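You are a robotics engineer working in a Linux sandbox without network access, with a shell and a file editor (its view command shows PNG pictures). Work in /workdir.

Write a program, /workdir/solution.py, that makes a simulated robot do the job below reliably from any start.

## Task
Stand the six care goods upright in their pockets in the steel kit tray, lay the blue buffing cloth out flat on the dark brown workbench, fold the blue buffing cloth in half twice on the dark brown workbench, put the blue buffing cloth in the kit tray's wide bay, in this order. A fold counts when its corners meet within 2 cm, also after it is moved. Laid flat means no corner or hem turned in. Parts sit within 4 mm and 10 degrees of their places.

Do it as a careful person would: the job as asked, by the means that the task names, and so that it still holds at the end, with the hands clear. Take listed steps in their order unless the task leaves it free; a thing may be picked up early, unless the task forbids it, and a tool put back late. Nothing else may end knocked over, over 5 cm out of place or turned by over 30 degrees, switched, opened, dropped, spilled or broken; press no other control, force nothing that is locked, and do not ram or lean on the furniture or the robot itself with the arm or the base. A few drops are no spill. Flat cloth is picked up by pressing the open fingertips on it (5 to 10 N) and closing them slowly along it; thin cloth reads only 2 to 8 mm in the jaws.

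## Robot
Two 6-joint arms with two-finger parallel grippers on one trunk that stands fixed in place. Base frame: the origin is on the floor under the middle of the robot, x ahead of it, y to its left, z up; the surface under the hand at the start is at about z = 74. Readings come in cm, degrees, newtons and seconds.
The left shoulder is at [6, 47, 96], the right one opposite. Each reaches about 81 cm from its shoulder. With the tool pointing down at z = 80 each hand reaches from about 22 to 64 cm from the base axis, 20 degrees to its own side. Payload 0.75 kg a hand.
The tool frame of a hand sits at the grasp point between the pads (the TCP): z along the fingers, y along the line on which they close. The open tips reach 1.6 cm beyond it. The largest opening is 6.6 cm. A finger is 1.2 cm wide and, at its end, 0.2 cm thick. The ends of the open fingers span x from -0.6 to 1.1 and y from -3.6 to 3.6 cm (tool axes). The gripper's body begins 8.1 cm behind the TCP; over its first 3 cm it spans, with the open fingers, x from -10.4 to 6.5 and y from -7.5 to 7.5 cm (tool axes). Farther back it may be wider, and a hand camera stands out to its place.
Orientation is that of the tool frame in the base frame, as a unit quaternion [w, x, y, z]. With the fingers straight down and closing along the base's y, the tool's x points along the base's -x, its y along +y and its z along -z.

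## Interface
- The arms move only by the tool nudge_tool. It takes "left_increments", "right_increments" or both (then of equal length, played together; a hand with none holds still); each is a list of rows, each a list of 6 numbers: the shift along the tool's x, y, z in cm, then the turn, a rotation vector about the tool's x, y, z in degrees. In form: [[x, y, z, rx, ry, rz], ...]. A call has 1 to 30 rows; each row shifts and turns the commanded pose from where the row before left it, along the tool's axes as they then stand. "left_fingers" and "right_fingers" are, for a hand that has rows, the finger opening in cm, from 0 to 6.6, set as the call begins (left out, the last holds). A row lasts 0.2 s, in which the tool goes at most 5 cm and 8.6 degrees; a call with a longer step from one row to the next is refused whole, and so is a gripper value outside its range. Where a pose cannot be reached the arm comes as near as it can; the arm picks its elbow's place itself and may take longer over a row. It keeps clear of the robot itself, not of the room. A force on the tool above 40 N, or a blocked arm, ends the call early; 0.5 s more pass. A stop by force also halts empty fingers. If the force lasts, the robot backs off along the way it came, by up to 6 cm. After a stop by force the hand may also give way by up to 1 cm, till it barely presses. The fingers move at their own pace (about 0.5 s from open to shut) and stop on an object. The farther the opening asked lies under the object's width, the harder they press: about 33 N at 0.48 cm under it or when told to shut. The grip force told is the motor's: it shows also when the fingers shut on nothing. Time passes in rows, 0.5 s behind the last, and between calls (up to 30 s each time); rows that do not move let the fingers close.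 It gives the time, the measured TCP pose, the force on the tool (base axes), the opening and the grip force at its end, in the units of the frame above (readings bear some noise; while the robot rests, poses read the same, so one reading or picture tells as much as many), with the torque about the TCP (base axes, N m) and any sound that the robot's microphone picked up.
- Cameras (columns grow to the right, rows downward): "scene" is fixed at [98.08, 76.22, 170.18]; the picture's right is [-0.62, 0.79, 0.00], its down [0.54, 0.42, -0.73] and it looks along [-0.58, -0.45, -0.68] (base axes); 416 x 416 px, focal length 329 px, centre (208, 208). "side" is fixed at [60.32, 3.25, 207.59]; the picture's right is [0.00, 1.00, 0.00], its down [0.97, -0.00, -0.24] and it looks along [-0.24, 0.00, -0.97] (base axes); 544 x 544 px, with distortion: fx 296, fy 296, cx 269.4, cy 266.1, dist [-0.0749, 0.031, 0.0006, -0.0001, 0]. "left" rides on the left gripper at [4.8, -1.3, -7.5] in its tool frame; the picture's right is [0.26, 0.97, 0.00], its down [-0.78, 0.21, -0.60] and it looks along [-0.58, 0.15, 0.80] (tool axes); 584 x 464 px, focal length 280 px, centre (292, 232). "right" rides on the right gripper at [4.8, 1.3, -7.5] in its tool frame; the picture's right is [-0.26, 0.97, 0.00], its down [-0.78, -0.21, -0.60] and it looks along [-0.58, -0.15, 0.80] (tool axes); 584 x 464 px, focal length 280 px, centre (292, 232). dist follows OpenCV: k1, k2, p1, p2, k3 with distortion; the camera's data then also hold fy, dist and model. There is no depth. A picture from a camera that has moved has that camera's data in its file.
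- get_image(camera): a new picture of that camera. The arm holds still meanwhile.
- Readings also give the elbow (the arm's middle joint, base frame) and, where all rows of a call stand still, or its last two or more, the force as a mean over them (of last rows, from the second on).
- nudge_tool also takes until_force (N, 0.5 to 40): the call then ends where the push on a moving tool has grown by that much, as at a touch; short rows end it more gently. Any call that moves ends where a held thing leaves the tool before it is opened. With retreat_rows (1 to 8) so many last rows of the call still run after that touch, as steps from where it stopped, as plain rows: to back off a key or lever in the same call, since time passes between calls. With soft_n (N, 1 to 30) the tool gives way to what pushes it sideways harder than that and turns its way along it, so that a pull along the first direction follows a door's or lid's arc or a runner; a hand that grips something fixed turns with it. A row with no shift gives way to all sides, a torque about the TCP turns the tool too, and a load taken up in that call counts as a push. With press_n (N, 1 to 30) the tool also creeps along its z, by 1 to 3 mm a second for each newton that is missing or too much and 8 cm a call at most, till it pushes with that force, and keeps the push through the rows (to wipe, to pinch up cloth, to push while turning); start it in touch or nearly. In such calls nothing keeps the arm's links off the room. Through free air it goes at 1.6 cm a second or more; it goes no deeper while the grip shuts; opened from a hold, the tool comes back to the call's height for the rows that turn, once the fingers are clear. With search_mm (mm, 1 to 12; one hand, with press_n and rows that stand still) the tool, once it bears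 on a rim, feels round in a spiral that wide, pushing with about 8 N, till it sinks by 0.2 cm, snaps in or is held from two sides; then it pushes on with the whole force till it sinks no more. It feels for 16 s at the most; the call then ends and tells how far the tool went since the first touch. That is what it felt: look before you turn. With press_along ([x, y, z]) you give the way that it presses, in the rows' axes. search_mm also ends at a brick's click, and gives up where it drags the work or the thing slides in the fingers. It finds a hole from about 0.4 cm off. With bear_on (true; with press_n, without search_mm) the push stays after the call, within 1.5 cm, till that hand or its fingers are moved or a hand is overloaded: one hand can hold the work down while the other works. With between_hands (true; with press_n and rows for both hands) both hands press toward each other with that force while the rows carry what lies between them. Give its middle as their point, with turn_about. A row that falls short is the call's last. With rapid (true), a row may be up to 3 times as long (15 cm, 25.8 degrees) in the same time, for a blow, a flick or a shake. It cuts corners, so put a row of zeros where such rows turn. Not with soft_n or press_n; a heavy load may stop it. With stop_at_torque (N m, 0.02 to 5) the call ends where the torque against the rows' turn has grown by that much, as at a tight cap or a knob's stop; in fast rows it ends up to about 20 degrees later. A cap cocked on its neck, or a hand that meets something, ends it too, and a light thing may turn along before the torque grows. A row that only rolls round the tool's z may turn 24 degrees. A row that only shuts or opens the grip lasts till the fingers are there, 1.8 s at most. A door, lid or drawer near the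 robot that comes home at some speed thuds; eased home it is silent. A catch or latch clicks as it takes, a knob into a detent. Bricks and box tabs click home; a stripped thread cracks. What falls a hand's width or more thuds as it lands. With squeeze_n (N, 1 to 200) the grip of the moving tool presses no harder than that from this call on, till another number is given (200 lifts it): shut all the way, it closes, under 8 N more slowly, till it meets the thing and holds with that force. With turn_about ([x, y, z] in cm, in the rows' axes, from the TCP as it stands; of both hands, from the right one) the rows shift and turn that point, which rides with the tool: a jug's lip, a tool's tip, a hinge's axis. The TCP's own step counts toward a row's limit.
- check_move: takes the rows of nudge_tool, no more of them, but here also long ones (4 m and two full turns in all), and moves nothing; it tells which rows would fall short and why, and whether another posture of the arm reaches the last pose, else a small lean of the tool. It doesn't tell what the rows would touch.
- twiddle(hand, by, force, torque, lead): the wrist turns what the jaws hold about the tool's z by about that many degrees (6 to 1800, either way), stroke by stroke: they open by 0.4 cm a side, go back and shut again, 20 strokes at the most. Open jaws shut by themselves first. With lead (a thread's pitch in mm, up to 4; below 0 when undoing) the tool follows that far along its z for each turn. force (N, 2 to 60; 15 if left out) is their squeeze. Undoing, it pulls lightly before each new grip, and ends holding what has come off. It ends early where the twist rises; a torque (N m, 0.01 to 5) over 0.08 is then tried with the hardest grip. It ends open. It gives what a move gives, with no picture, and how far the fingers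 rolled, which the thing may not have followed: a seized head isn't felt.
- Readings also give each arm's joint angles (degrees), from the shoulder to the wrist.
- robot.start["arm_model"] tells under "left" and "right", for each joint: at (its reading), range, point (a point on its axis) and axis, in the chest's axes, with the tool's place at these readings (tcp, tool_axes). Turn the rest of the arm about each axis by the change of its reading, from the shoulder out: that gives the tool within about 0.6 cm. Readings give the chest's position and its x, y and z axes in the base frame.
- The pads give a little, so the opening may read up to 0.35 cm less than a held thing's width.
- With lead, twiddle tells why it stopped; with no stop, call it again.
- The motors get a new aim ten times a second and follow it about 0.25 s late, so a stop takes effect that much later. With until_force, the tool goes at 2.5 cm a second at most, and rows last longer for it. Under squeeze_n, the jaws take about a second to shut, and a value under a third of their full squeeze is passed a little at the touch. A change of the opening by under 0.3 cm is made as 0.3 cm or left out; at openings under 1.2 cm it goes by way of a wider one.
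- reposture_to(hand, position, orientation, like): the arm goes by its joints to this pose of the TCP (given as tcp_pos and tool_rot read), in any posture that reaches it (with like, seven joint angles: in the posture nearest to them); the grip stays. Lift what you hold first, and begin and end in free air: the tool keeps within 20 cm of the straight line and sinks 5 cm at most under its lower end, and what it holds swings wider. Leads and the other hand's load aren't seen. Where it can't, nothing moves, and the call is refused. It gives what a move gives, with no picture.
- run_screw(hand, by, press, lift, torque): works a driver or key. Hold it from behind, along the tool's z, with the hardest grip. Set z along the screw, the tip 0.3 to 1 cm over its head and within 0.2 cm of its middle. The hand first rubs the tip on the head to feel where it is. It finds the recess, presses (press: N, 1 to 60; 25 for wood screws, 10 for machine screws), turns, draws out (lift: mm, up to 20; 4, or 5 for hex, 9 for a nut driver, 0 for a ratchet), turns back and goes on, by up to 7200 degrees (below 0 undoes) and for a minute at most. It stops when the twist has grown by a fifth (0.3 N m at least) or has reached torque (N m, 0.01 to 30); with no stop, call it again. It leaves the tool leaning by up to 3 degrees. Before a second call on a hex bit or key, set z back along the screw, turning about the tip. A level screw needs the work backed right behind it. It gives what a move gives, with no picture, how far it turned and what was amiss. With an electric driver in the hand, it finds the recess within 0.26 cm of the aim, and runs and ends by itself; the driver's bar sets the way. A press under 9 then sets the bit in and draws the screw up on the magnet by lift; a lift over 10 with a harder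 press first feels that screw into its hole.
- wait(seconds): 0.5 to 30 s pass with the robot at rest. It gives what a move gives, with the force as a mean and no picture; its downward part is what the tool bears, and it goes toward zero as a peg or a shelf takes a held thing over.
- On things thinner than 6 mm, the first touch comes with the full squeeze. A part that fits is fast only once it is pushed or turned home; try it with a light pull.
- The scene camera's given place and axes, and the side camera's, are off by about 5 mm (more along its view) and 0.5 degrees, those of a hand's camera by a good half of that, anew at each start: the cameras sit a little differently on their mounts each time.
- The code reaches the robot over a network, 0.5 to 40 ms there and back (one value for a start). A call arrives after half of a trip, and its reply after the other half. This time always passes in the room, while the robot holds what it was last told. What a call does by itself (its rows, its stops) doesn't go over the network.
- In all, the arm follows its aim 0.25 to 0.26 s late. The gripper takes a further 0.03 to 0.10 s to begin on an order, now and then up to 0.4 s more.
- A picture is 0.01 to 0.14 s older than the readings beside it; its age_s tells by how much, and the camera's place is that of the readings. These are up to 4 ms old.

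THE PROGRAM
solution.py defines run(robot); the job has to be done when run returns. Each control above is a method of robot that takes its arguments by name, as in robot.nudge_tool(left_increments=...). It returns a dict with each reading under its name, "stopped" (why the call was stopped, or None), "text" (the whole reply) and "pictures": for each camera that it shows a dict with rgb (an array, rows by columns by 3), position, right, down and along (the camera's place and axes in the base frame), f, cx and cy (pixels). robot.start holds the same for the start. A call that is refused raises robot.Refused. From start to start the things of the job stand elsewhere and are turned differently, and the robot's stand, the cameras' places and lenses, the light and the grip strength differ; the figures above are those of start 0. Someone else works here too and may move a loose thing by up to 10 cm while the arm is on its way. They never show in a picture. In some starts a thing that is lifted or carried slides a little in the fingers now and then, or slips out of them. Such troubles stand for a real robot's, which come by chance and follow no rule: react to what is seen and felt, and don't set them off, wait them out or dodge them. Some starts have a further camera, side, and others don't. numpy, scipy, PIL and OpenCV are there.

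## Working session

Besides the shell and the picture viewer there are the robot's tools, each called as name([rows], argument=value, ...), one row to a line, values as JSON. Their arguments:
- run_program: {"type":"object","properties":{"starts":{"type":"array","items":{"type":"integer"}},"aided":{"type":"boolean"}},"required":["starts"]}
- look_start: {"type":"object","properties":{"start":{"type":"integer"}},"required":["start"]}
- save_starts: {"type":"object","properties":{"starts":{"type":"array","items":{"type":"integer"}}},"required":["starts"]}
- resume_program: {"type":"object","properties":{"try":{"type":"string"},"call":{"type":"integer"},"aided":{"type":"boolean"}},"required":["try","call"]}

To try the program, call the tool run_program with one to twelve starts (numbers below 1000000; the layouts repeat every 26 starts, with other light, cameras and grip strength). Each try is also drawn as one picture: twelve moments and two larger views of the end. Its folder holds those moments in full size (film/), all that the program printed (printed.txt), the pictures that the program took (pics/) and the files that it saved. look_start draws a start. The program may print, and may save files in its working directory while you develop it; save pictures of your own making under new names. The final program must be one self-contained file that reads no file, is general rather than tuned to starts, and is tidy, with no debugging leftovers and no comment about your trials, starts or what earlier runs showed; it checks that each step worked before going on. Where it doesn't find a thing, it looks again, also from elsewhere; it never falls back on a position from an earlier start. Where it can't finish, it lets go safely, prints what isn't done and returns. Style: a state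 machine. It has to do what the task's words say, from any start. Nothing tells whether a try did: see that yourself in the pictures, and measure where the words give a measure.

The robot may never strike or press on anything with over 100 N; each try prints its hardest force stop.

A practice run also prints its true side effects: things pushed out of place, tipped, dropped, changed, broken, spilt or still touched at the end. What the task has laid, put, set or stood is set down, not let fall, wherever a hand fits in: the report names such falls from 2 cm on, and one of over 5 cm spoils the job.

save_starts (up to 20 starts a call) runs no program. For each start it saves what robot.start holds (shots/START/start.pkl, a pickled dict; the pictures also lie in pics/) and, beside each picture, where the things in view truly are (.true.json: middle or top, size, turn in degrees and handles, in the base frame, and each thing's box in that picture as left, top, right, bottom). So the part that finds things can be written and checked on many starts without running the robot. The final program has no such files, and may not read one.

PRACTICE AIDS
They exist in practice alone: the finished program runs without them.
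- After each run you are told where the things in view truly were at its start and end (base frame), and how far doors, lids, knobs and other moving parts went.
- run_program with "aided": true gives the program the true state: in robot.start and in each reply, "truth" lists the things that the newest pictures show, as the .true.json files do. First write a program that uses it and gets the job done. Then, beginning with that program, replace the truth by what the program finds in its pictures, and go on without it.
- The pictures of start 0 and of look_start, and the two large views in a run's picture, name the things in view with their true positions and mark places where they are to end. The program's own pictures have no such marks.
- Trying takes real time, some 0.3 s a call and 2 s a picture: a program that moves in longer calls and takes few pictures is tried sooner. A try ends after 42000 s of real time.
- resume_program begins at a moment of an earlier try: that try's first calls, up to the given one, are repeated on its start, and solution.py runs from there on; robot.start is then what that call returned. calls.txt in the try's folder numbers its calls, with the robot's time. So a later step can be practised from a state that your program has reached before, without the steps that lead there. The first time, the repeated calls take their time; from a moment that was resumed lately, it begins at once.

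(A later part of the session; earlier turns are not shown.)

View /workdir/v/a.jpg

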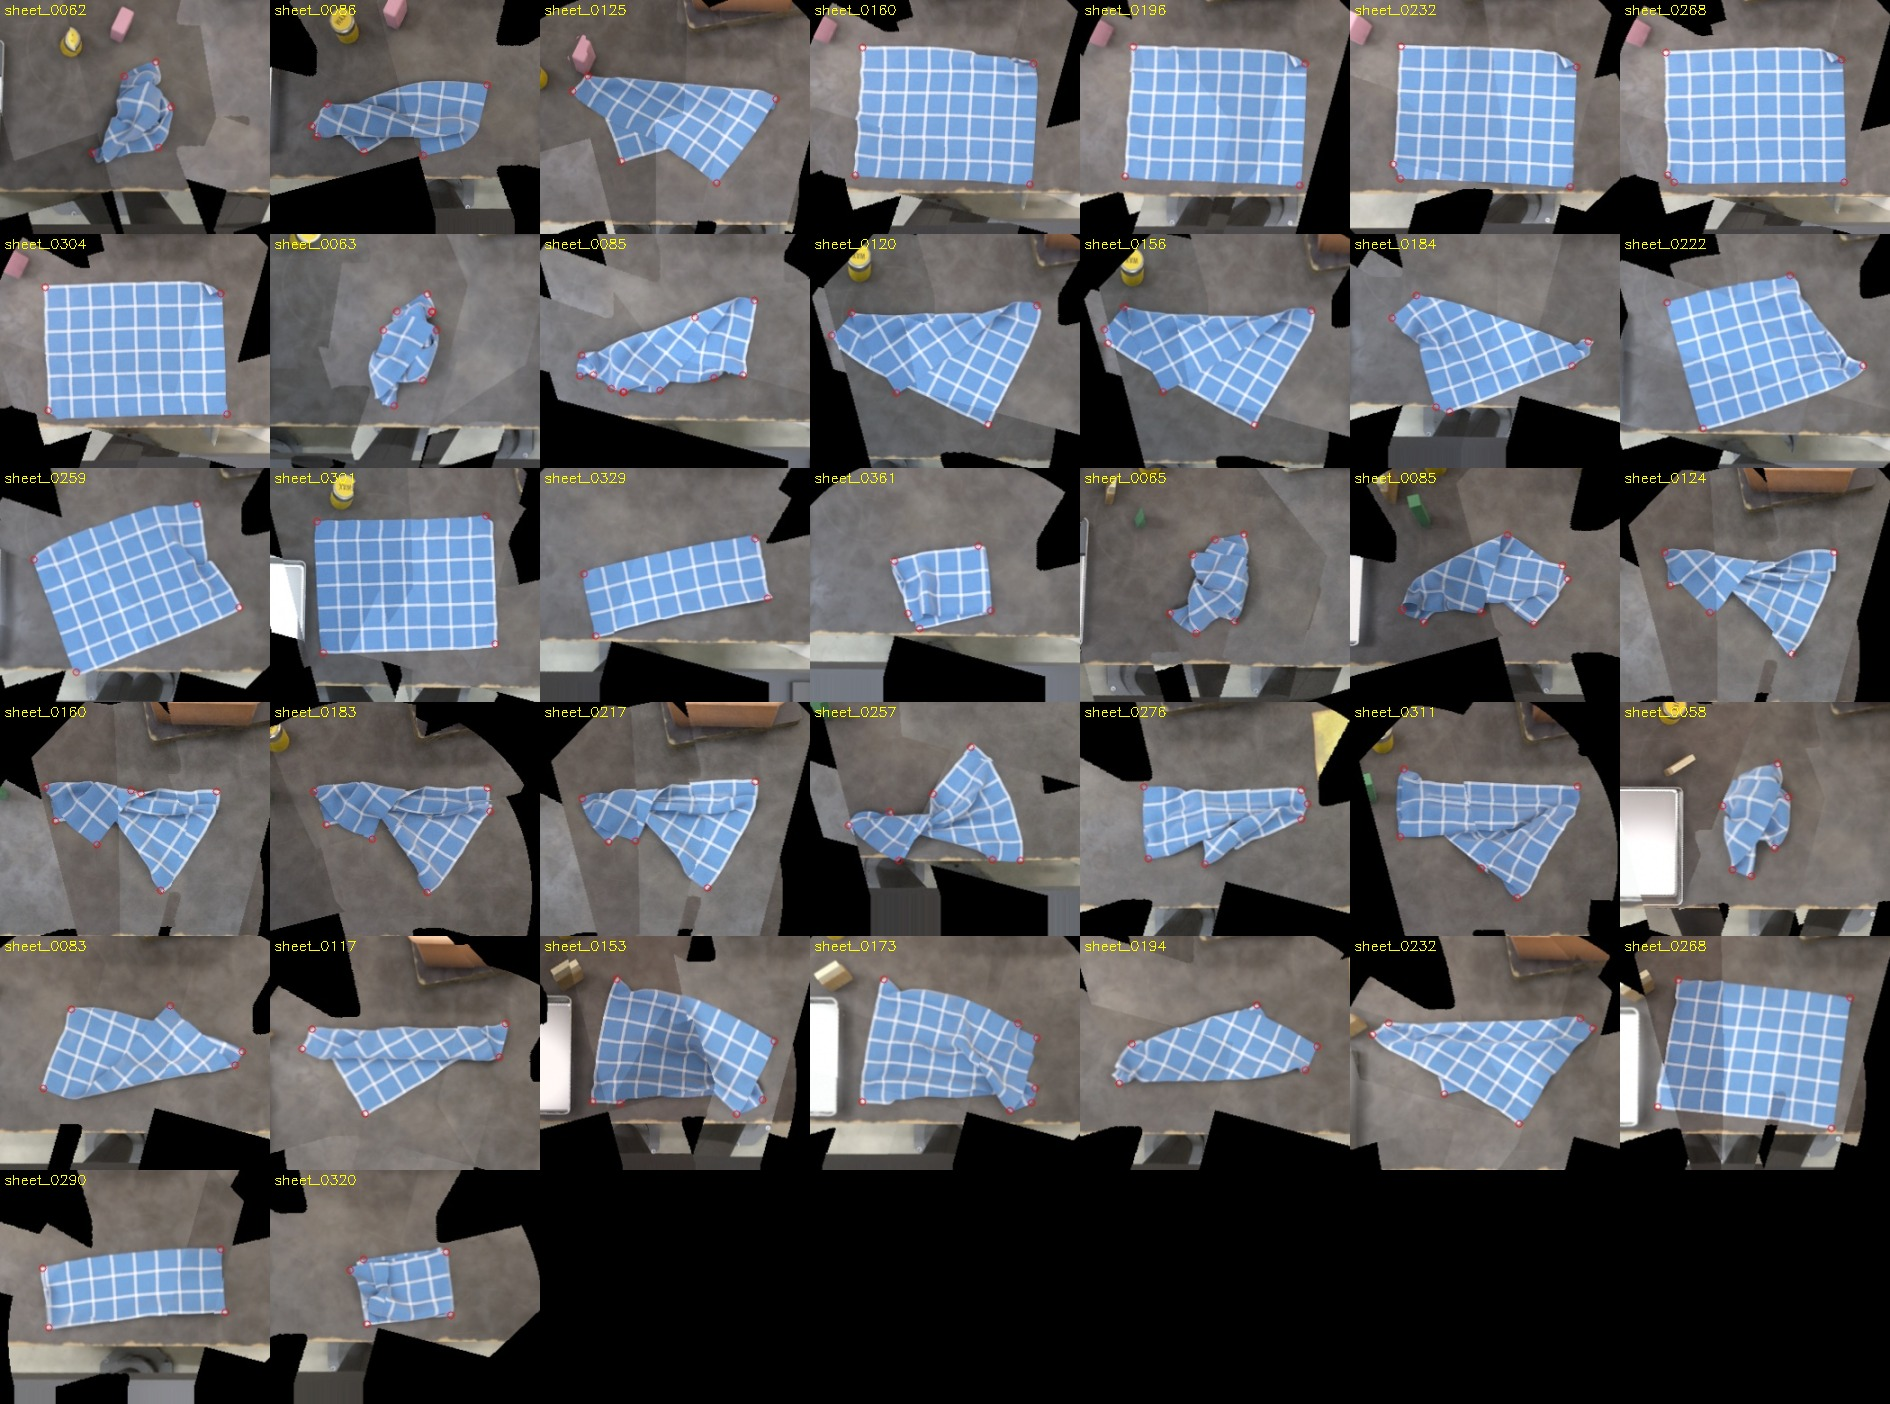

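```bash
cd /workdir && cat src/g_sheet.py src/h_hold.py
```

```text
# ---------------------------------------------------------------- seeing the cloth

LENGTH, WIDTH = 38.8, 29.3
CLOTH_POINTS = BENCH_CHART.points(BENCH + 0.2)


def over(values, limit):
    return np.maximum(values - limit, 0)


def angle_between(a, b):
    return np.degrees(np.arccos(np.clip(a @ b, -1, 1)))


def flat(point):
    return vec(point[0], point[1], 0.0)


def on_bench(point):
    return vec(point[0], point[1], BENCH)


def disk(radius):
    size = 2 * int(round(radius / BENCH_CHART.cell)) + 1
    return cv2.getStructuringElement(cv2.MORPH_ELLIPSE, (size, size))


def sharpness(view, points, steepest=0.68):
    """How well a view shows points on the bench: 0 where it does not, or only at a slant."""
    distance = np.linalg.norm(points - view.pose.p, axis=-1)
    steep = (view.pose.p[2] - points[..., 2]) / distance
    return np.where(view.shows(view.project(points)) & (steep > steepest), steep ** 3 / distance, 0)


def cloth_chart(view):
    """How much each cell of the bench's chart looks like the cloth, blue or white amid blue, in a view."""
    tint = view.tint - view.bench_tint.astype(np.float32)
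    blueness = tint[..., 1] - tint[..., 0]
    blue_or_white = np.clip(np.minimum((blueness + 0.3 * tint[..., 2] - 0.42) / 0.3, (blueness - 0.12) / 0.1) + 0.5, 0, 1)
    pixels = view.project(CLOTH_POINTS)
    blue = cv2.morphologyEx((sample(view.likeness("blue"), pixels) > 0.5).astype(np.uint8), cv2.MORPH_OPEN, disk(0.2))
    return sample(blue_or_white, pixels) * cv2.dilate(blue, disk(1.4))


def weave_chart(view):
    """For each cell, a complex number whose angle is four times the heading of the cloth's white lines there."""
    blueness = cv2.GaussianBlur(sample(view.tint[..., 1] - view.tint[..., 0], view.project(CLOTH_POINTS)), (0, 0), 1.2)
    slope = np.gradient(blueness, axis=1) + 1j * np.gradient(blueness, axis=0)
    return ndimage.uniform_filter(slope ** 4 / (np.abs(slope) ** 2 + 1e-9), 7)


def white_line(view, point, along):
    """The shift from a point to the white line that runs by it in the given direction; none if no line shows."""
    across, steps = np.cross(UP, along), np.arange(-2.3, 2.31, 0.1)
    points = point + 0.2 * UP + steps[:, None, None] * across + np.arange(-1, 2.5, 0.2)[:, None] * along
    redness = np.median(sample(view.tint[..., 0] - view.tint[..., 1], view.project(points)), axis=1)
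    peak = over(redness - np.median(redness), 0.5 * (redness.max() - np.median(redness))) * (np.abs(steps - steps[redness.argmax()]) < 0.7)
    P('  line %.2f at %.2f' % (redness.max() - np.median(redness), peak @ steps / (peak.sum() + 1e-9)))
    return across * (peak @ steps / peak.sum() if peak.max() > 0.08 else 0.0)


Tip = collections.namedtuple("Tip", "place legs flaw")


class Sheet:
    """The cloth as views of the bench show it, each place taken from the view that shows it best."""

    def __init__(self, world):
        self.bench = world.surface()
        self.likeness, self.sharpness = np.zeros((2, *BENCH_CHART.shape), np.float32)
        self.mask, self.weave = np.zeros(BENCH_CHART.shape, np.uint8), np.zeros(BENCH_CHART.shape, complex)
        self.area, self.outline, self.depth = 0.0, None, None

    def add(self, view):
        likeness, shown = cloth_chart(view), sharpness(view, CLOTH_POINTS)
        better = shown > self.sharpness
        self.likeness[better], self.sharpness[better] = likeness[better], shown[better]
        self.weave[better] = weave_chart(view)[better]
        mask = cv2.morphologyEx((cv2.GaussianBlur(self.likeness, (0, 0), 0.7) > 0.5).astype(np.uint8), cv2.MORPH_OPEN, disk(0.4))
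        pieces, count = ndimage.label(mask)
        sizes = ndimage.sum(self.bench, pieces, range(1, count + 1)) * BENCH_CHART.cell ** 2
        if count and sizes.max() > 8:
            self.mask = ndimage.binary_fill_holes(pieces == 1 + sizes.argmax()).astype(np.uint8)
            contour = cv2.findContours(self.mask, cv2.RETR_EXTERNAL, cv2.CHAIN_APPROX_NONE)[0][0][:, 0]
            self.outline = np.column_stack([BENCH_CHART.places(contour), np.full(len(contour), BENCH)])
            self.area = self.mask.sum() * BENCH_CHART.cell ** 2
            self.depth = distance_chart(self.mask == 0) - distance_chart(self.mask == 1)

    def unseen(self):
        """Points to which the cloth may go on beyond what the views show."""
        return CLOTH_POINTS[(cv2.dilate(self.mask, disk(1.0)) > 0) & (self.sharpness == 0)]

    def rectangle(self):
        """The least rectangle round the cloth: a frame with y along its long side, toward the left, and its size."""
        (x, y), size, angle = cv2.minAreaRect(self.outline[:, :2].astype(np.float32))
        return Pose(vec(x, y, BENCH), about_z(wrap(angle + 90 * (size[0] > size[1]), 180))), np.sort(size)

    def corner(self, far, left):
        """Where the cloth's edges meet at a corner of its rectangle, given by signs, and how far it stays from there."""
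        frame, size = self.rectangle()
        points = frame.local(self.outline)[:, :2] * (far, left)
        gaps = np.linalg.norm(points - size / 2, axis=1)
        corner = np.percentile(points[gaps < gaps.min() + 4.5], 85, axis=0)
        return frame.apply(np.append(corner * (far, left), 0)), np.linalg.norm(points - corner, axis=1).min()

    def strays(self, size):
        """How far at the most the outline strays from a rectangle of that size: by its corners' places, and by cuts and dents."""
        signs = np.array([(1, 1), (1, -1), (-1, -1), (-1, 1)])
        corners, cuts = zip(*[self.corner(*sign) for sign in signs])
        seen, ideal = (points @ (1, 1j) for points in (np.array(corners)[:, :2], signs * (size + 0.6) / 2))
        fitted = seen.mean() + ideal * np.exp(1j * np.angle(np.vdot(ideal, seen - seen.mean())))
        dents = -on_chart(self.depth, np.linspace(corners, np.roll(corners, 1, axis=0), 60))
        return np.abs(seen - fitted).max(), max(*cuts, dents.max())

    def tips(self):
        """The outline's convex corners, each with the directions of its two legs and how unlike a true corner it is."""
        ring = np.vstack([self.outline, self.outline[:1]])
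        run = np.append(0, np.cumsum(np.linalg.norm(np.diff(ring, axis=0), axis=1)))
        steps = np.arange(0, run[-1], 0.2)
        at = lambda shift: np.column_stack([np.interp(steps + shift, run, ring[:, i], period=run[-1]) for i in range(3)])
        bulge = on_chart(self.depth, (at(-2.5) + at(2.5)) / 2) > 0
        bulge = bulge * np.linalg.norm((at(-2.5) + at(2.5)) / 2 - at(0), axis=1)
        found = np.flatnonzero((bulge == ndimage.maximum_filter1d(bulge, 21, mode="wrap")) & (bulge > 0.6))
        legs = [[unit(at(5 * side)[i] - at(side)[i]) for side in (-1, 1)] for i in found]
        return [Tip(at(0)[i], pair, min(abs(angle_between(*pair) - 90) / 30, 1) + min(over(1.35, bulge[i]) / 0.5, 1))
                for i, pair in zip(found, legs)]

    def alignment(self, start, end, parts=4):
        """How well the white lines on the cloth's side of a line follow it, from -1 to 1: they do along a hem that lies on top."""
        inward = unit(np.cross(end - start, UP))
        inward *= np.sign(inward @ (self.outline.mean(0) - start))
        points = np.linspace(start, end, 160)[:, None] + np.arange(0, 6, 0.25)[:, None] * inward
        weave = (on_chart(self.weave, points) * (on_chart(self.depth, points) > 1.2)).reshape(parts, -1)
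        return np.mean((weave.sum(1) * np.exp(-4j * np.radians(heading(end - start)))).real / (np.abs(weave).sum(1) + 1e-3))

    def true_corners(self):
        """The places of the outline's tips, those first that are square and lie along the white lines."""
        doubt = lambda tip: tip.flaw - sum(self.alignment(tip.place, tip.place + 9 * leg, 1) for leg in tip.legs)
        return [tip.place for tip in sorted(self.tips(), key=doubt)]

    def offset(self, view, point, radius):
        """How far from where it was charted a closer view shows the cloth round a point, or None if it differs."""
        likeness, shown = cloth_chart(view), sharpness(view, CLOTH_POINTS, 0.4)
        column, row = np.round(BENCH_CHART.cells(point)).astype(int)
        half, reach = int(radius / BENCH_CHART.cell), 20
        around = lambda chart, size: cv2.getRectSubPix(np.float32(chart), (2 * size + 1,) * 2, (float(column), float(row)))
        weight = around(shown > 0, half) * disk(half * BENCH_CHART.cell)
        misfit = cv2.matchTemplate(around(self.likeness, half + reach), around(likeness, half), cv2.TM_SQDIFF, mask=weight)
        shifts = np.stack(np.meshgrid(*[np.arange(-reach, reach + 1)] * 2), -1) * BENCH_CHART.cell
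        misfit = misfit * BENCH_CHART.cell ** 2 + 0.3 * np.linalg.norm(shifts, axis=2)
        share = np.exp((misfit.min() - misfit) / 0.3)
        shift = (shifts * share[..., None]).sum((0, 1)) / share.sum()
        cloth = (around(likeness, half) * weight).sum() * BENCH_CHART.cell ** 2
        P('  offset', -shift, 'misfit %.1f cloth %.0f' % (misfit.min(), cloth))
        return flat(-shift) if misfit.min() < 2 + radius and norm(shift) < 3.6 and cloth > 6 else None


# ---------------------------------------------------------------- holding the cloth

FINGERTIP = vec(0.35, 0, TIP)
JOINT_SOFTNESS = vec(0.16, 0.16, 0.19, 0.5, 0.5, 0.5)
LEANS = np.arange(0.0, 72.0)
SPREAD, SWEEP = 4.0, 1.5


def tips_at(point, R):
    return Pose(point - R @ FINGERTIP, R)


def lean_needed(arm, point, R, axis, reach):
    """The least turn of the tool about `axis` through its tips that brings the wrist within `reach`."""
    back = R @ (arm.model.wrist - FINGERTIP)
    along, angles = axis * (axis @ back), np.radians(LEANS)[:, None]
    wrists = point + along + (back - along) * np.cos(angles) + np.cross(axis, back) * np.sin(angles)
    wrists = arm.base_fault(arm.errors).local(wrists)
    bent = arm.model.posture(wrists)[:, 1] - arm.errors[1] < arm.model.limits[1, 1] - 2.5
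    easy = bent & (np.linalg.norm(wrists - arm.shoulder, axis=1) < reach)
    return LEANS[easy.argmax() if easy.any() else -1]


def reaching(arm, point, R):
    """The tool with its tips at the point and axes R, leaning away from its shoulder as far as it has to."""
    axis = np.cross(unit(flat(point - arm.shoulder)), UP)
    return tips_at(point, turn(lean_needed(arm, point, R, axis, 57.0) * axis) @ R)


@functools.lru_cache(maxsize=None)
def gripper_tree():
    return spatial.cKDTree(gripper_cloud(SPREAD))


def arms_apart(joints):
    """The gap between the arms at the given joint angles."""
    if len(joints) < 2:
        return np.inf
    tools = [arm.tool_at(q) for arm, q in joints.items()]
    limbs = [np.linspace(tool.apply(arm.model.wrist), arm.model.chain(q + arm.errors[:6])[1][2], 7)
             for tool, (arm, q) in zip(tools, joints.items())]
    hands = gripper_tree().query(tools[0].local(tools[1].apply(gripper_cloud(SPREAD))))[0].min()
    forearms = [gripper_tree().query(tool.local(limb))[0].min() - 5.5 for tool, limb in zip(tools, limbs[::-1])]
    return min(hands, *forearms, spatial.distance.cdist(*limbs).min() - 11)


def passage(world, joints, stages, room=0.3):
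    """The arms' joints after they have gone from `joints` through stages of poses, or None if they cannot."""
    joints = dict(joints)
    for stage in stages:
        for arm, pose in zip(joints, stage):
            path = arm.line([pose], 3.0, seed=joints[arm])
            if path is None or any(q[4] < 10 or abs(q[5]) > 172 for q in path):
                WHY['joints ' + arm.side] += 1
                return None
            if world.gaps(pose.apply(gripper_cloud(3.0)))[1:].min() < room:
                WHY['room %s %s' % (arm.side, 'walls foam plate bin rags t t t t t t t'.split()[world.gaps(pose.apply(gripper_cloud(3.0)))[1:].argmin()])] += 1
                return None
            joints[arm] = path[-1]
        if arms_apart(joints) < 1.5:
            WHY['apart'] += 1
            return None
    return joints


class Pinch:
    """How a hand sets its open fingertips on the cloth round a point, with its camera facing `yaw`.

    It leans about the line of its fingertips as far as reach and room ask; `joints` is None where no lean will do."""

    def __init__(self, world, arm, point, yaw, eye_distance=18.0):
        self.world, self.arm, self.point, self.yaw, self.eye_distance = world, arm, on_bench(point), yaw, eye_distance
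        self.level, ahead = pointing_down(yaw), direction(yaw)
        axis = np.cross(ahead * np.sign(ahead @ (self.point - arm.shoulder)), UP)
        least, self.joints = lean_needed(arm, self.point, self.level, axis, 57.5), None
        for self.lean in [lean for lean in (least, least + 10, least + 20, least + 30) if lean <= 48] + [-12, -24] * int(least == 0):
            R = turn(self.lean * axis) @ self.level
            edge = vec(0.5 * np.clip(-R[2, 0] / 0.15, -1, 1), 0, 0)
            self.tool = Pose(self.point + 0.2 * UP - R @ (FINGERTIP + edge), R)
            self.gap = min(world.gaps(self.tool.apply(gripper_cloud(SPREAD)))[1:].min(), self.tool.apply(GRIPPER[-8:])[:, 2].min() - BENCH - 0.8)
            self.joints = arm.joints_for(self.tool, np.zeros(6)) if self.gap > 0.8 else None
            if self.joints is not None:
                break

    def shifted(self, shift):
        return Pinch(self.world, self.arm, self.point + shift, self.yaw, self.eye_distance)

    def sideways(self, way):
        """The direction in which the fingers close, as far as it goes that way."""
        closing = self.level[:, 1]
        return closing * np.clip(1.5 * closing @ unit(way), -1, 1)

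    def pressing(self, force):
        """Joints at which the fingertips bear down with about that force."""
        return self.joints - 0.46 * force * JOINT_SOFTNESS * self.arm.model.jacobian(self.joints)[1][2]

    def lookout_joints(self):
        """Joints above the pinch at which the camera looks at its place, or None."""
        tool = Pose(self.point - self.tool.R @ self.arm.mount.apply(self.eye_distance * unit((0, -0.4, 1))), self.tool.R)
        for height in (8, 11, 14):
            tool = tool.shifted(over(BENCH + height, tool.apply(FINGERTIP)[2]) * UP)
            if self.world.gaps(tool.apply(gripper_cloud(OPEN))).min() > 1.0:
                return self.arm.joints_for(tool, self.joints)
        return None

    def cost(self):
        """How awkward the pinch is; infinite where the hand does not reach or fit, with some reach to spare."""
        if self.joints is None or abs(self.joints[5]) > 165 or self.joints[4] < 12 or self.lookout_joints is None \
                or self.shifted(1.8 * unit(flat(self.point - self.arm.shoulder))).joints is None:
            return np.inf
        return (self.lean / 25) ** 2 + 0.6 * over(2.5, self.gap) + over(abs(self.joints[5]), 90) / 60


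class Carry:
    """One or two hands that carry the cloth together, to stations: their middle's x, y and z, their turn and their span.

    A single hand leads the cloth away from a point `behind` it."""

    def __init__(self, pinches, behind=None):
        self.pinches, self.arms = pinches, [pinch.arm for pinch in pinches]
        self.behind = behind
        self.middle = np.mean([pinch.point for pinch in pinches], axis=0)
        self.line = pinches[0].point - (pinches[-1].point if behind is None else behind)
        self.station = vec(*self.middle[:2], BENCH + 2.2, 0, norm(pinches[0].point - pinches[-1].point))

    def tips(self, station):
        return [station[:3] + about_z(station[3]) @ unit(pinch.point - self.middle) * station[4] / 2 for pinch in self.pinches]

    def stages(self, stations, step=4.0):
        """The tools' poses on the way through the stations."""
        fine = [self.station]
        for end in stations:
            change = np.abs(end - fine[-1])
            fine += list(np.linspace(fine[-1], end, int(max(norm(change[:3]), change[3] / 3, change[4] / 2) / step) + 2)[1:])
        return [[reaching(pinch.arm, tip, about_z(station[3]) @ pinch.level) for pinch, tip in zip(self.pinches, self.tips(station))]
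                for station in fine[1:]]

    def passable(self, world, stations):
        return passage(world, {pinch.arm: pinch.joints for pinch in self.pinches}, self.stages(stations, 6.0)) is not None


class FaceGrip:
    """How a hand takes all the layers of a folded cloth at an open corner, `inset` from its `side`.

    A stroke raises the end into an arch. The hand then lies over, slides its lower finger in under the arch and shuts."""

    ROLL, GAPE = 50.0, 4.2

    def __init__(self, world, arm, corner, inward, side, inset, facing, askew):
        self.world, self.arm, self.corner, self.inward, self.side, self.inset = world, arm, corner, inward, side, inset
        self.facing, self.askew = facing, askew
        self.hem = corner - inset * side
        self.stroke = Pinch(world, arm, self.hem + 1.4 * inward, heading(inward), 20.0)
        self.level = pointing_down(heading(inward) + askew + facing)
        self.axis = np.cross(about_z(askew) @ inward, UP)

    def shifted(self, shift):
        return FaceGrip(self.world, self.arm, self.corner + shift, self.inward, self.side, self.inset, self.facing, self.askew)

    def pose(self, point, roll, spin=0.0):
        """The tool with its tips at a point, lying over by `roll` and turned about the vertical by `spin`."""
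        return reaching(self.arm, point, about_z(spin) @ turn(roll * self.axis) @ self.level)

    def lower_tip(self, depth, height, opening=GAPE):
        """The tool lying over with its lower fingertip so far inside the hem and above the bench."""
        R = turn(self.ROLL * self.axis) @ self.level
        tip = self.hem + depth * about_z(self.askew) @ self.inward + height * UP
        return Pose(tip - R @ (FINGERTIP + vec(0, -np.sign(R[2, 1]) * opening / 2, 0)), R)

    def tip_of(self, tool):
        """How far inside the hem and above the bench the open tool's lower fingertip is."""
        tip = tool.apply(FINGERTIP + vec(0, -np.sign(tool.R[2, 1]) * self.GAPE / 2, 0)) - self.hem
        return vec(tip @ about_z(self.askew) @ self.inward, tip[2])

    def lying_over(self):
        turned = reaching(self.arm, self.hem - 3 * self.inward + 5 * UP, turn(0.5 * self.ROLL * self.axis) @ self.level)
        return [turned, self.lower_tip(-2.2, 1.5), self.lower_tip(-1.6, 0.5)]

    def sliding_in(self):
        return [self.lower_tip(-1.1, -0.1), self.lower_tip(0.8, -0.1), self.lower_tip(2.1, 0.9)]

    def shut(self):
        return self.lower_tip(2.1, 1.2, 0)

    def joints_when_shut(self):
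        """The joints at the end of the grip, or None if the hand does not reach or fit on the way there."""
        if not np.isfinite(self.stroke.cost):
            WHY['stroke ' + self.arm.side] += 1
            return None
        poses = [self.stroke.tool.shifted(3 * UP), *self.lying_over(), *self.sliding_in(), self.shut()]
        return passage(self.world, {self.arm: self.stroke.joints}, [[pose] for pose in poses], 1.0)


class Hands:
    """What the hands do with the cloth."""

    def __init__(self, body):
        self.body = body
        self.taken_at = {}

    def sight(self, sheet, pinch, point, radius, on_line=False):
        """Bring the open hand above a pinch. Returns how far from its charted place the hand sees the cloth round a point."""
        body, arm = self.body, pinch.arm
        body.rise(arm, 82)
        body.travel(arm, pinch.lookout_joints, 86, OPEN)
        view = body.look(arm)
        shift = sheet.offset(view, point, radius)
        if shift is None:
            raise Trouble("the cloth does not lie as it was seen")
        return shift + white_line(view, pinch.point + shift, unit(pinch.point - point)) if on_line else shift

    def press(self, pinch, opening, force):
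        body, arm = self.body, pinch.arm
        if pinch.joints is None:
            raise Trouble("the %s hand does not reach the cloth" % arm.side)
        body.move(arm, [pinch.tool.shifted(4 * UP), pinch.tool.shifted(1.2 * UP)], 2.5, opening)
        body.settle([arm], 0.22)
        self.slide([pinch], None, force)
        P('  pressed', arm.side, 'lean', pinch.lean, (arm.tool.p - pinch.tool.p).round(1), 'F', arm.force[2])

    def slide(self, pinches, opening, force):
        """Set the fingers' opening while the hands go on to pinches close by, bearing down."""
        paths = {pinch.arm: np.linspace(pinch.arm.goal, pinch.pressing(force), 5)[1:] for pinch in pinches}
        self.body.follow(paths, opening, free=False, squeeze_n=60)

    def pinch(self, pinch, inward):
        """Press the open fingertips on the cloth, draw the outer one to the inner one and lift a little. Returns the pinch then."""
        body, arm = self.body, pinch.arm
        shut = pinch.shifted(pinch.sideways(inward) * SPREAD / 2)
        shut = pinch if shut.joints is None else shut
        for force in (7, 9):
            self.press(pinch, SPREAD, force)
            self.taken_at[arm] = shut.tool
            with contextlib.suppress(Slip):
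                self.slide([shut], 0.0, force)
            with contextlib.suppress(Slip):
                body.move(arm, [shut.tool.shifted(2 * UP)], 1.0, 0.0, free=False)
            P('  pinched', arm.side, arm.opening)
            if self.holding(arm):
                return shut
        raise Trouble("the %s hand does not get hold of the cloth" % arm.side)

    def take_by_faces(self, grip):
        """Arch the end, feel for the bench, slide a finger along it under the arch, and shut."""
        body, arm = self.body, grip.arm
        self.press(grip.stroke, OPEN, 5.5)
        body.set_fingers([arm], 3.3, squeeze_n=200)
        body.move(arm, [grip.stroke.tool.shifted(1.3 * UP)], 1.0, 3.8, free=False)
        body.move(arm, [grip.stroke.tool.shifted(3.5 * UP)], 1.5, OPEN, free=False)
        body.move(arm, grip.lying_over(), 2.5, grip.GAPE)
        body.settle([arm], 0.2)
        CLOTH('arch', grip)
        body.move(arm, [grip.lower_tip(-1.4, -0.8)], 0.4, free=False)
        floor = grip.tip_of(arm.tool)[1]
        P('  touch', grip.tip_of(arm.tool), arm.force)
        body.move(arm, [grip.lower_tip(-1.2, floor - 0.25), grip.lower_tip(1.0, floor - 0.25)], 0.5, free=False)
        P('  slid', grip.tip_of(arm.tool), arm.force)
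        lag = np.clip(1.0 - grip.tip_of(arm.tool)[0], 0, 1.2)
        body.move(arm, [grip.lower_tip(1.0 + lag, floor - 0.1), grip.lower_tip(2.1 + lag / 2, floor + 0.9)], 0.5, free=False)
        P('  in', grip.tip_of(arm.tool))
        CLOTH('in', grip)
        body.follow({arm: arm.line([grip.shut()], 1.0, 3)}, 0.0, free=False)
        self.taken_at[arm] = grip.shut()
        CLOTH('shut %.2f' % arm.opening, grip)

    def holding(self, arm, least=0.08):
        return arm in self.taken_at and least < arm.opening < 2.0

    def carry(self, carry, stations, step=2.5):
        self.body.move_both(dict(zip(carry.arms, zip(*carry.stages(stations)))), step, free=False)
        carry.station = stations[-1]
        if not all(self.holding(arm) for arm in carry.arms):
            raise Trouble("the cloth has left the fingers")

    def stretch(self, carry, step, most):
        """Part the hands until the cloth between them holds them back; returns their span then."""
        while True:
            span = norm(np.subtract(*[arm.tool.apply(FINGERTIP) for arm in carry.arms]))
            P('  span %.1f lag %.2f' % (span, carry.station[4] - span))
            if carry.station[4] - span > 0.75 or carry.station[4] + step > most:
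                return span
            self.carry(carry, [carry.station + vec(0, 0, 0, 0, step)])

    def iron(self, strokes):
        """Land the fingertips and part them under pressure, so that the pinched pleats lie flat again."""
        fitting = [all(pinch.joints is not None for pinch in stroke) for stroke in strokes]
        P('  iron', fitting)
        self.body.move_both({landed.arm: [reaching(landed.arm, landed.point + 1.2 * UP, landed.level) if not fits
                                          else landed.tool.shifted(0.4 * UP)] for (landed, _), fits in zip(strokes, fitting)}, 1.5, free=False)
        for pinches, opening in zip(zip(*itertools.compress(strokes, fitting)), (None, SPREAD + 0.4)):
            self.slide(pinches, opening, 4)

    def let_go(self, carry, opening):
        """Open the fingers and draw them up and away."""
        self.body.set_fingers(carry.arms, opening)
        self.taken_at.clear()
        paths = {}
        for arm, tip in zip(carry.arms, carry.tips(carry.station)):
            tool, away = arm.tool_at(arm.goal), unit(flat(arm.shoulder - tip))
            paths[arm] = [tool.shifted(3 * UP + away), tool.shifted(10 * UP + 5 * away)]
        self.body.move_both(paths, 1.5, free=False)

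    def put_back(self):
        """Lower what the hands hold to where they took it, let go, and rise."""
        body = self.body
        tools = {arm: tool for arm, tool in self.taken_at.items() if self.holding(arm, 0.02)}
        if tools:
            above = lambda arm: tools[arm].shifted(max(arm.tool.p[2] - tools[arm].p[2], 2) * UP)
            far = [arm for arm in tools if norm(flat(arm.tool.p - tools[arm].p)) > 8]
            if far and len(tools) == 1:
                body.rise(far[0], BENCH + 29)
            for stage in (above, lambda arm: tools[arm].shifted(0.8 * UP)):
                goals = {arm: arm.joints_for(stage(arm), np.zeros(6)) for arm in tools}
                if all(q is not None for q in goals.values()):
                    count = max(len(arm.sweep(q)) for arm, q in goals.items())
                    body.follow({arm: np.linspace(arm.goal, q, 2 * count + 1)[1:] for arm, q in goals.items()}, free=False)
        body.set_fingers(body.arms, SPREAD, squeeze_n=200)
        self.taken_at.clear()
        for arm in body.arms:
            body.rise(arm)
```

```bash
cd /workdir && cat src/i_lay.py
```

```text
# ---------------------------------------------------------------- where and how to lay the cloth

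def slant(arm, points, ahead=None):
    """Roughly the sine of the lean with which a hand reaches points on the bench, leaning outward or along `ahead`."""
    reach = points[..., :2] - arm.shoulder[:2]
    distance = np.linalg.norm(reach, axis=-1)
    along = distance if ahead is None else np.abs((reach * ahead[..., :2]).sum(-1))
    spare = 55.0 ** 2 - distance ** 2 + along ** 2
    return np.maximum(along - np.sqrt(np.abs(spare)) * np.sign(spare), 0) / 21.6


class Berths:
    """The places and headings at which a shape might be laid on the bench, each with its cost.

    In a berth's frame y runs along the shape, to the left, and the hands lay it along x, moving the `way` given by a sign."""

    def __init__(self, world, depth, length, hang, yaw=0.0):
        grid = np.meshgrid(np.arange(28, 62, 1.5), np.arange(-40, 36, 1.5), yaw + np.arange(-36, 37, 6.0), (1, -1), (7.5, 4.0))
        self.x, self.y, self.yaw, self.way, self.drag = (values.ravel() for values in grid)
        self.world, self.depth, self.hang = world, depth, hang
        self.ahead = np.column_stack([np.cos(np.radians(self.yaw)), np.sin(np.radians(self.yaw))])
        self.left = self.ahead[:, ::-1] * (-1, 1)
        self.end = self.way * (depth / 2 - 1.6)
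        self.start = self.end - self.way * (hang + self.drag)
        self.cost = ((self.yaw - yaw) / 40) ** 2 + (7.5 - self.drag) / 3
        across = np.linspace(-length / 2, length / 2, 9)
        room = np.min([on_chart(world.room, self.at(x, y)) for x in np.linspace(-depth / 2, depth / 2, 5) for y in across], 0)
        self.cost += 0.4 * over(3.5, room) ** 2 + 1e3 * (room < 0.8)
        self.keep_clear([self.start - 2 * self.way], across, 2.0)
        for place in world.cramped:
            self.cost += 2 * np.exp(-(np.hypot(self.x - place[0], self.y - place[1]) / 4) ** 2)

    def at(self, x, y):
        return np.column_stack([self.x, self.y]) + self.ahead * np.reshape(x, (-1, 1)) + self.left * np.reshape(y, (-1, 1))

    def keep_clear(self, xs, ys, margin):
        """Charge for points that come near to what stands on the bench."""
        gap = np.min([on_chart(self.world.to_any, self.at(x, y)) for x in xs for y in ys], 0)
        self.cost += 0.5 * over(margin + 1.5, gap) ** 2 + 1e3 * (gap < margin - 1.5)

    def mind_bin(self, x, y):
        """Charge for a hand at a point whose body may come near to the bin."""
        self.cost += 0.25 * over(12.5, on_chart(self.world.to_bin, self.at(x, y))) ** 2

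    def reach(self, arm, x, y, weight, ahead=None):
        """The cost of a hand's coming to a point."""
        points = self.at(x, y)
        sine = slant(arm, points, ahead)
        near = over(25.5, points[:, 0]) + over(26, np.linalg.norm(points - arm.shoulder[:2], axis=1))
        return weight * sine ** 2 + 100 * over(sine, 0.72) + near * min(weight, 4) / 4

    def carried_by(self, arms, span, weight):
        for arm in arms:
            y = arm.sign * span / 2
            self.cost += self.reach(arm, self.start, y, 1.0) + self.reach(arm, self.end, y, weight)
            self.mind_bin(self.end, y)

    def best(self, cost=0.0, count=14):
        """The cheapest berths that differ from each other."""
        cost = self.cost + cost
        for _ in range(count):
            i = cost.argmin()
            if cost[i] > 200:
                return
            frame = Pose(vec(self.x[i], self.y[i], BENCH), about_z(self.yaw[i]))
            yield Lay(frame, self.way[i], self.start[i], self.end[i], self.hang, cost[i])
            near = np.hypot(self.x - self.x[i], self.y - self.y[i]) + np.abs(self.yaw - self.yaw[i]) / 4 < 2.9
            cost = np.where(near & (self.way == self.way[i]), np.inf, cost)


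class Lay(collections.namedtuple("Lay", "frame way start end hang cost")):
    """The hanging cloth is lowered along a slope, so that its lower edge lands first and trails."""

    SHARES = (0.1, 0.25, 0.5, 0.75, 0.9, 1.0)

    def station(self, carry, x, height, span):
        spin = wrap(heading(self.frame.R[:, 1] if len(carry.arms) > 1 else self.way * self.frame.R[:, 0]) - heading(carry.line))
        return vec(*self.frame.apply((x, 0, height)), spin, span)

    def lifting(self, carry, span):
        start = self.station(carry, self.start, self.hang + 3.5, span)
        between = carry.station + (start - carry.station) * vec(0.25, 0.25, 0.7, 0.25, 0.0)
        return [carry.station + vec(0, 0, 4, 0, 0), between, start]

    def lowering(self, carry, span):
        return [self.station(carry, self.start + share * (self.end - self.start), 1.2 + (self.hang - 1.2) * (1 - share ** 1.3), span)
                for share in self.SHARES]

    def ironing(self, carry, span):
        """For each hand, the pinch with which it lands, sweeping its corner out, and the one at which its parted fingers end."""
        strokes, ahead = [], self.way * self.frame.R[:, 0]
        station = self.lowering(carry, span)[-2]
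        for held, tip in zip(carry.pinches, carry.tips(station)):
            outward, onward = (unit(tip - station[:3]), 2.3 * ahead) if len(carry.arms) > 1 else (ahead, 0)
            landed = Pinch(held.world, held.arm, tip - SWEEP * outward + onward, held.yaw + station[3])
            strokes.append((landed, landed.shifted(SWEEP * outward + landed.sideways(outward) * SPREAD / 2 + 2.2 * ahead)))
        return strokes


def pinches_near(world, sheet, arm, place, hem):
    """The best few pinches near a place on the outline that have both fingertips on the cloth, with their costs.

    Fingers that close along the `hem` leave the least of it to turn over."""
    centres = place + box_points(*[np.arange(-8, 8, 0.25)] * 2, (0,))
    distances, found = np.linalg.norm(centres - place, axis=1), {90: [], -90: []}
    for askew in np.arange(-90, 90, 22.5):
        closing = about_z(askew) @ hem
        inside = np.min([on_chart(sheet.depth, centres + side * closing) for side in (-SPREAD / 2 - 0.7, 0, SPREAD / 2 + 0.7)], 0)
        far = distances + 100 * (inside < 1.1)
        for facing in found:
            pinch = Pinch(world, arm, centres[far.argmin()], heading(closing) + facing)
            found[facing].append((pinch.cost + far.min() / 2 + abs(askew) / 60, pinch))
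    cost = lambda entry: entry[0]
    return sorted([entry for own in found.values() for entry in sorted(own, key=cost)[:2] if cost(entry) < 50], key=cost)


def pinch_pairs(options, count=8):
    """The best pairs of pinches, from two lists with costs, at which the arms keep clear of each other."""
    pairs = sorted(itertools.product(*options), key=lambda pair: pair[0][0] + pair[1][0])
    apart = lambda a, b: min(arms_apart({a.arm: first, b.arm: second}) for first, second in
                             ((a.joints, b.joints), (a.lookout_joints, b.joints), (a.joints, b.lookout_joints)))
    return itertools.islice(((a, b) for (_, a), (_, b) in pairs if apart(a, b) > 2.5), count)


def folding_pinches(world, arm, middle, frame):
    """The pinches, with their costs, that a hand can make at the middle of the flat cloth's short hem."""
    pinches = [Pinch(world, arm, middle - 2 * arm.sign * frame.R[:, 1], heading(frame.R[:, 0]) + facing, 25.0) for facing in (-90, 90)]
    return [(pinch.cost, pinch) for pinch in pinches if np.isfinite(pinch.cost)]


def long_hems(sheet):
    """Pairs of the outline's tips that may end a long hem that lies on top, with how doubtful each is, the likeliest first."""
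    found = []
    for a, b in itertools.combinations(sheet.tips(), 2):
        flaws = [tip.flaw + min(min(angle_between(leg, unit(other.place - tip.place)) for leg in tip.legs) / 30, 1)
                 for tip, other in ((a, b), (b, a))]
        shortfall = LENGTH - norm(a.place - b.place)
        doubt = 0.6 * sum(flaws) + min(flaws) + max((shortfall / 4.5) ** 2, -shortfall) + 6 * (1 - sheet.alignment(a.place, b.place))
        found.append((doubt, a.place, b.place))
    return sorted(found, key=lambda entry: entry[0])


def far_ends(sheet):
    """The two points of the outline that are the farthest apart."""
    distances = spatial.distance.cdist(sheet.outline, sheet.outline)
    return [sheet.outline[i] for i in np.unravel_index(distances.argmax(), distances.shape)]


Spreading = collections.namedtuple("Spreading", "ends carry lay least most")


def plan_spreading(world, arms, sheet, ends, is_hem):
    """How to take the cloth at two ends, stretch it and lay it down again, or None.

    Held by a diagonal, its other two corners then show. Held by a long hem it lies flat, if it keeps the same face up."""
    left, right = arms
    berths = Berths(world, WIDTH, LENGTH, 26.0) if is_hem else Berths(world, 23.5, 47.0, 22.0)
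    berths.carried_by(arms, 31.5 if is_hem else 39.0, 3.0)
    if is_hem:
        berths.cost += sum(berths.reach(arm, 0, arm.sign * 17.4, 6.0, berths.left) for arm in arms)
        berths.mind_bin(0, -17.4)
    else:
        berths.cost += np.min([berths.reach(arm, -berths.way * 9.5, arm.sign * 5, 4.0) for arm in arms], 0)
    foldable = lambda lay: not is_hem or all(folding_pinches(world, arm, lay.frame.apply((0, arm.sign * y, 0)), lay.frame)
                                             for arm in arms for y in (LENGTH / 2 - 1, LENGTH / 2 + 1))
    for ends in sorted((ends, ends[::-1]), key=lambda pair: sum(norm(end - arm.shoulder) ** 2 for end, arm in zip(pair, arms))):
        hem = unit(ends[0] - ends[1])
        leading = np.sign((ends[0] - sheet.outline.mean(0)) @ np.cross(hem, UP))
        for pinches in pinch_pairs([pinches_near(world, sheet, arm, end, hem) for arm, end in zip(arms, ends)]):
            carry = Carry(pinches)
            least, most = (carry.station[4] - 5.0, LENGTH - 5.5) if is_hem else (max(carry.station[4] - 5.0, 24.0), 43.0)
            lays = berths.best(1e3 * (berths.way != leading), 40) if is_hem else berths.best(7.0 * (berths.way < 0), 16)
            for lay in itertools.islice(filter(foldable, lays), 12):
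                if all(pinch.joints is not None for stroke in lay.ironing(carry, most - 3) for pinch in stroke if is_hem) \
                        and all(carry.passable(world, lay.lifting(carry, least) + lay.lowering(carry, span)) for span in (least, most)):
                    return Spreading(ends, carry, lay, least, most)
    return None


def plan_pulling(world, arms, sheet, places):
    """How one hand can take the cloth near one of the places and draw it out long across the bench, or None."""
    berths = Berths(world, 40.0, 22.0, 35.0, 90.0)
    berths.cost += sum(berths.reach(arm, 19 * arm.sign, 0, 4.0) for arm in arms)
    berths.mind_bin(-19, 0)
    for place in places:
        near = sheet.outline[np.linalg.norm(sheet.outline - place, axis=1) < 10]
        inward = unit(near.mean(0) - place + 0.02 * (sheet.outline.mean(0) - place))
        spin = wrap(berths.yaw + 90 * (1 + berths.way) - heading(inward))
        for arm in sorted(arms, key=lambda arm: norm(place - arm.shoulder)):
            cost = berths.reach(arm, berths.start, 0, 1.0) + berths.reach(arm, berths.end, 0, 6.0, berths.left)
            for _, pinch in pinches_near(world, sheet, arm, place, inward)[:3]:
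                carry = Carry([pinch], pinch.point + 20 * inward)
                for lay in berths.best(cost + np.abs(spin) / 120, 8):
                    if carry.passable(world, high_lifting(carry, lay) + lay.lowering(carry, 0)):
                        return Spreading([place], carry, lay, 0, 0)
    return None


def high_lifting(carry, lay):
    """Stations that lift the cloth straight up before they take it anywhere."""
    start = lay.station(carry, lay.start, lay.hang + 3, 0)
    return [carry.station + vec(0, 0, lay.hang + 6, 0, 0), start + vec(0, 0, 5, 0, 0), start]


def face_grips(world, arm, corner, inward, side, inset):
    """The face grips at a corner that a hand has reach and room for, each with its joints when it has shut."""
    for askew, facing in itertools.product((0, 10, -10, 20, -20, 30, -30), (90 * arm.sign, -90 * arm.sign)):
        grip = FaceGrip(world, arm, corner, inward, side, inset, facing, askew)
        joints = grip.joints_when_shut()
        if joints is not None:
            yield grip, joints


def folding_over(grip, corner):
    """The poses that take a strip's gripped end over, in an arc, onto the corner at its other end."""
    along = unit(corner - grip.corner)
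    side = unit(grip.side - along * (grip.side @ along))
    half = norm(corner - grip.corner) / 2
    crease, radius = corner - grip.inset * side - half * along, half - 3.4
    poses = [grip.pose(crease + radius * (np.sin(angle) * UP - np.cos(angle) * along) + 0.3 * UP + 0.6 * min(angle / 2.3, 1) * side,
                       np.clip(118 - np.degrees(angle), -33, 45)) for angle in np.radians(np.linspace(35, 160, 11))]
    landing = crease + (radius - 0.35) * along + 0.6 * side
    return poses + [grip.pose(landing - 0.2 * along + 3 * UP, -33), grip.pose(landing + 1.4 * UP, -33)]


def leaving(grip, tool, outward):
    """The poses in which the opened fingers leave a hem that they have laid down."""
    tip = tool.apply(FINGERTIP)
    return [tool.shifted(1.2 * UP + 3.5 * outward), reaching(grip.arm, tip + 9 * UP + 4 * outward, tool.R)]


def plan_second_fold(world, arm, corners, side, inset=7.0):
    """The grip and the poses with which the right hand folds a strip from one open corner onto the other, or None."""
    for grip, joints in face_grips(world, arm, corners[0], unit(corners[1] - corners[0]), side, inset):
        poses = folding_over(grip, corners[1])
        if abs(grip.askew) <= 10 and passage(world, joints, [[pose] for pose in poses + leaving(grip, poses[-1], grip.inward)]):
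            return grip
    return None


def plan_first_fold(world, arms, sheet):
    """How to take the flat cloth by the middles of its short hems and lay it down as a strip, or None."""
    left, right = arms
    frame = sheet.rectangle()[0]
    middles = [(sheet.corner(1, arm.sign)[0] + sheet.corner(-1, arm.sign)[0]) / 2 for arm in arms]
    options = [folding_pinches(world, arm, middle, frame) for arm, middle in zip(arms, middles)]
    berths = Berths(world, WIDTH / 2, LENGTH, 14.5)
    berths.carried_by(arms, LENGTH - 4, 6.0)
    end, hem = LENGTH / 2, -berths.way * WIDTH / 4
    wrist = lambda arm, x, y: np.linalg.norm(berths.at(x, y) - arm.shoulder[:2], axis=1)
    berths.cost += 0.15 * over(wrist(right, 0, end + 8.5), 55.5) ** 2 + 0.15 * over(wrist(right, 0, -end - 17), 53) ** 2
    berths.cost += 0.05 * over(wrist(left, hem * 0.3, end + 13), 52) ** 2 + berths.reach(left, hem * 0.3, end - 1.4, 3.0, berths.left)
    berths.cost += 1.5 * (berths.way < 0) + 3 * (berths.drag < 7)
    for sign, offset in ((1, 0.3 * hem), (-1, 0 * hem)):
        berths.keep_clear([offset + x for x in (-6.5, 2, 10.4)], (sign * (end + 10), sign * (end + 15.5)), 1.5)
    for pinches in pinch_pairs(options):
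        carry = Carry(pinches)
        for lay in berths.best(count=20):
            side = -lay.way * lay.frame.R[:, 0]
            corners = [lay.frame.apply((0, y, 0)) + side * WIDTH / 4 for y in (-end, end)]
            span = carry.station[4]
            if carry.passable(world, lay.lifting(carry, span) + lay.lowering(carry, span)) \
                    and plan_second_fold(world, right, corners, side) \
                    and any(face_grips(world, left, corners[1], -lay.frame.R[:, 1], side, 5.0)):
                return middles, carry, lay
    return None


def stowing(world, grip, size, way):
    """The poses that carry the folded cloth from its grip to above the tray's bay, and those that lay it in."""
    along = way * world.tray.R[:, 1]
    spin = wrap(heading(along) - heading(grip.inward))
    side = about_z(spin) @ grip.side
    end = world.tray.apply((BAY, 0, FLOOR)) - (size[1] / 2 - 3.0) * along + (size[0] / 2 - grip.inset - 0.8) * side
    run = 17 * unit(along - 0.25 * side)
    hang, high = size[1] - 1.4, grip.hem - 2 * grip.inward + 29 * UP
    carrying = [grip.pose(grip.hem + 5 * UP, 50), grip.pose(high - 15 * UP, 45), grip.pose(high, 35)]
    carrying += [grip.pose(high + share * flat(end + run - high), 35 * (1 - share), share * spin) for share in np.linspace(0, 1, 7)[1:]]
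    laying = [grip.pose(end + run + (hang + 2) * UP, 0, spin)]
    laying += [grip.pose(end + (1 - share) * run + (1.5 + (hang - 1.5) * (1 - share ** 1.3)) * UP, 0, spin) for share in Lay.SHARES]
    return carrying, laying, [grip.pose(end - 1.5 * along + 3.5 * UP, 0, spin), grip.pose(end - 2 * along + 12 * UP, 0, spin)]


def plan_stowing_cloth(world, arm, corner, inward, side, size, inset):
    """The grip with which the left hand takes the folded cloth and the way that it lies in the bay, or None."""
    for grip, joints in face_grips(world, arm, corner, inward, side, inset):
        for way in sorted((1, -1), key=lambda way: -way * world.tray.R[:, 1] @ inward):
            if passage(world, joints, [[pose] for pose in sum(stowing(world, grip, size, way), [])]):
                return grip, way
    return None
```

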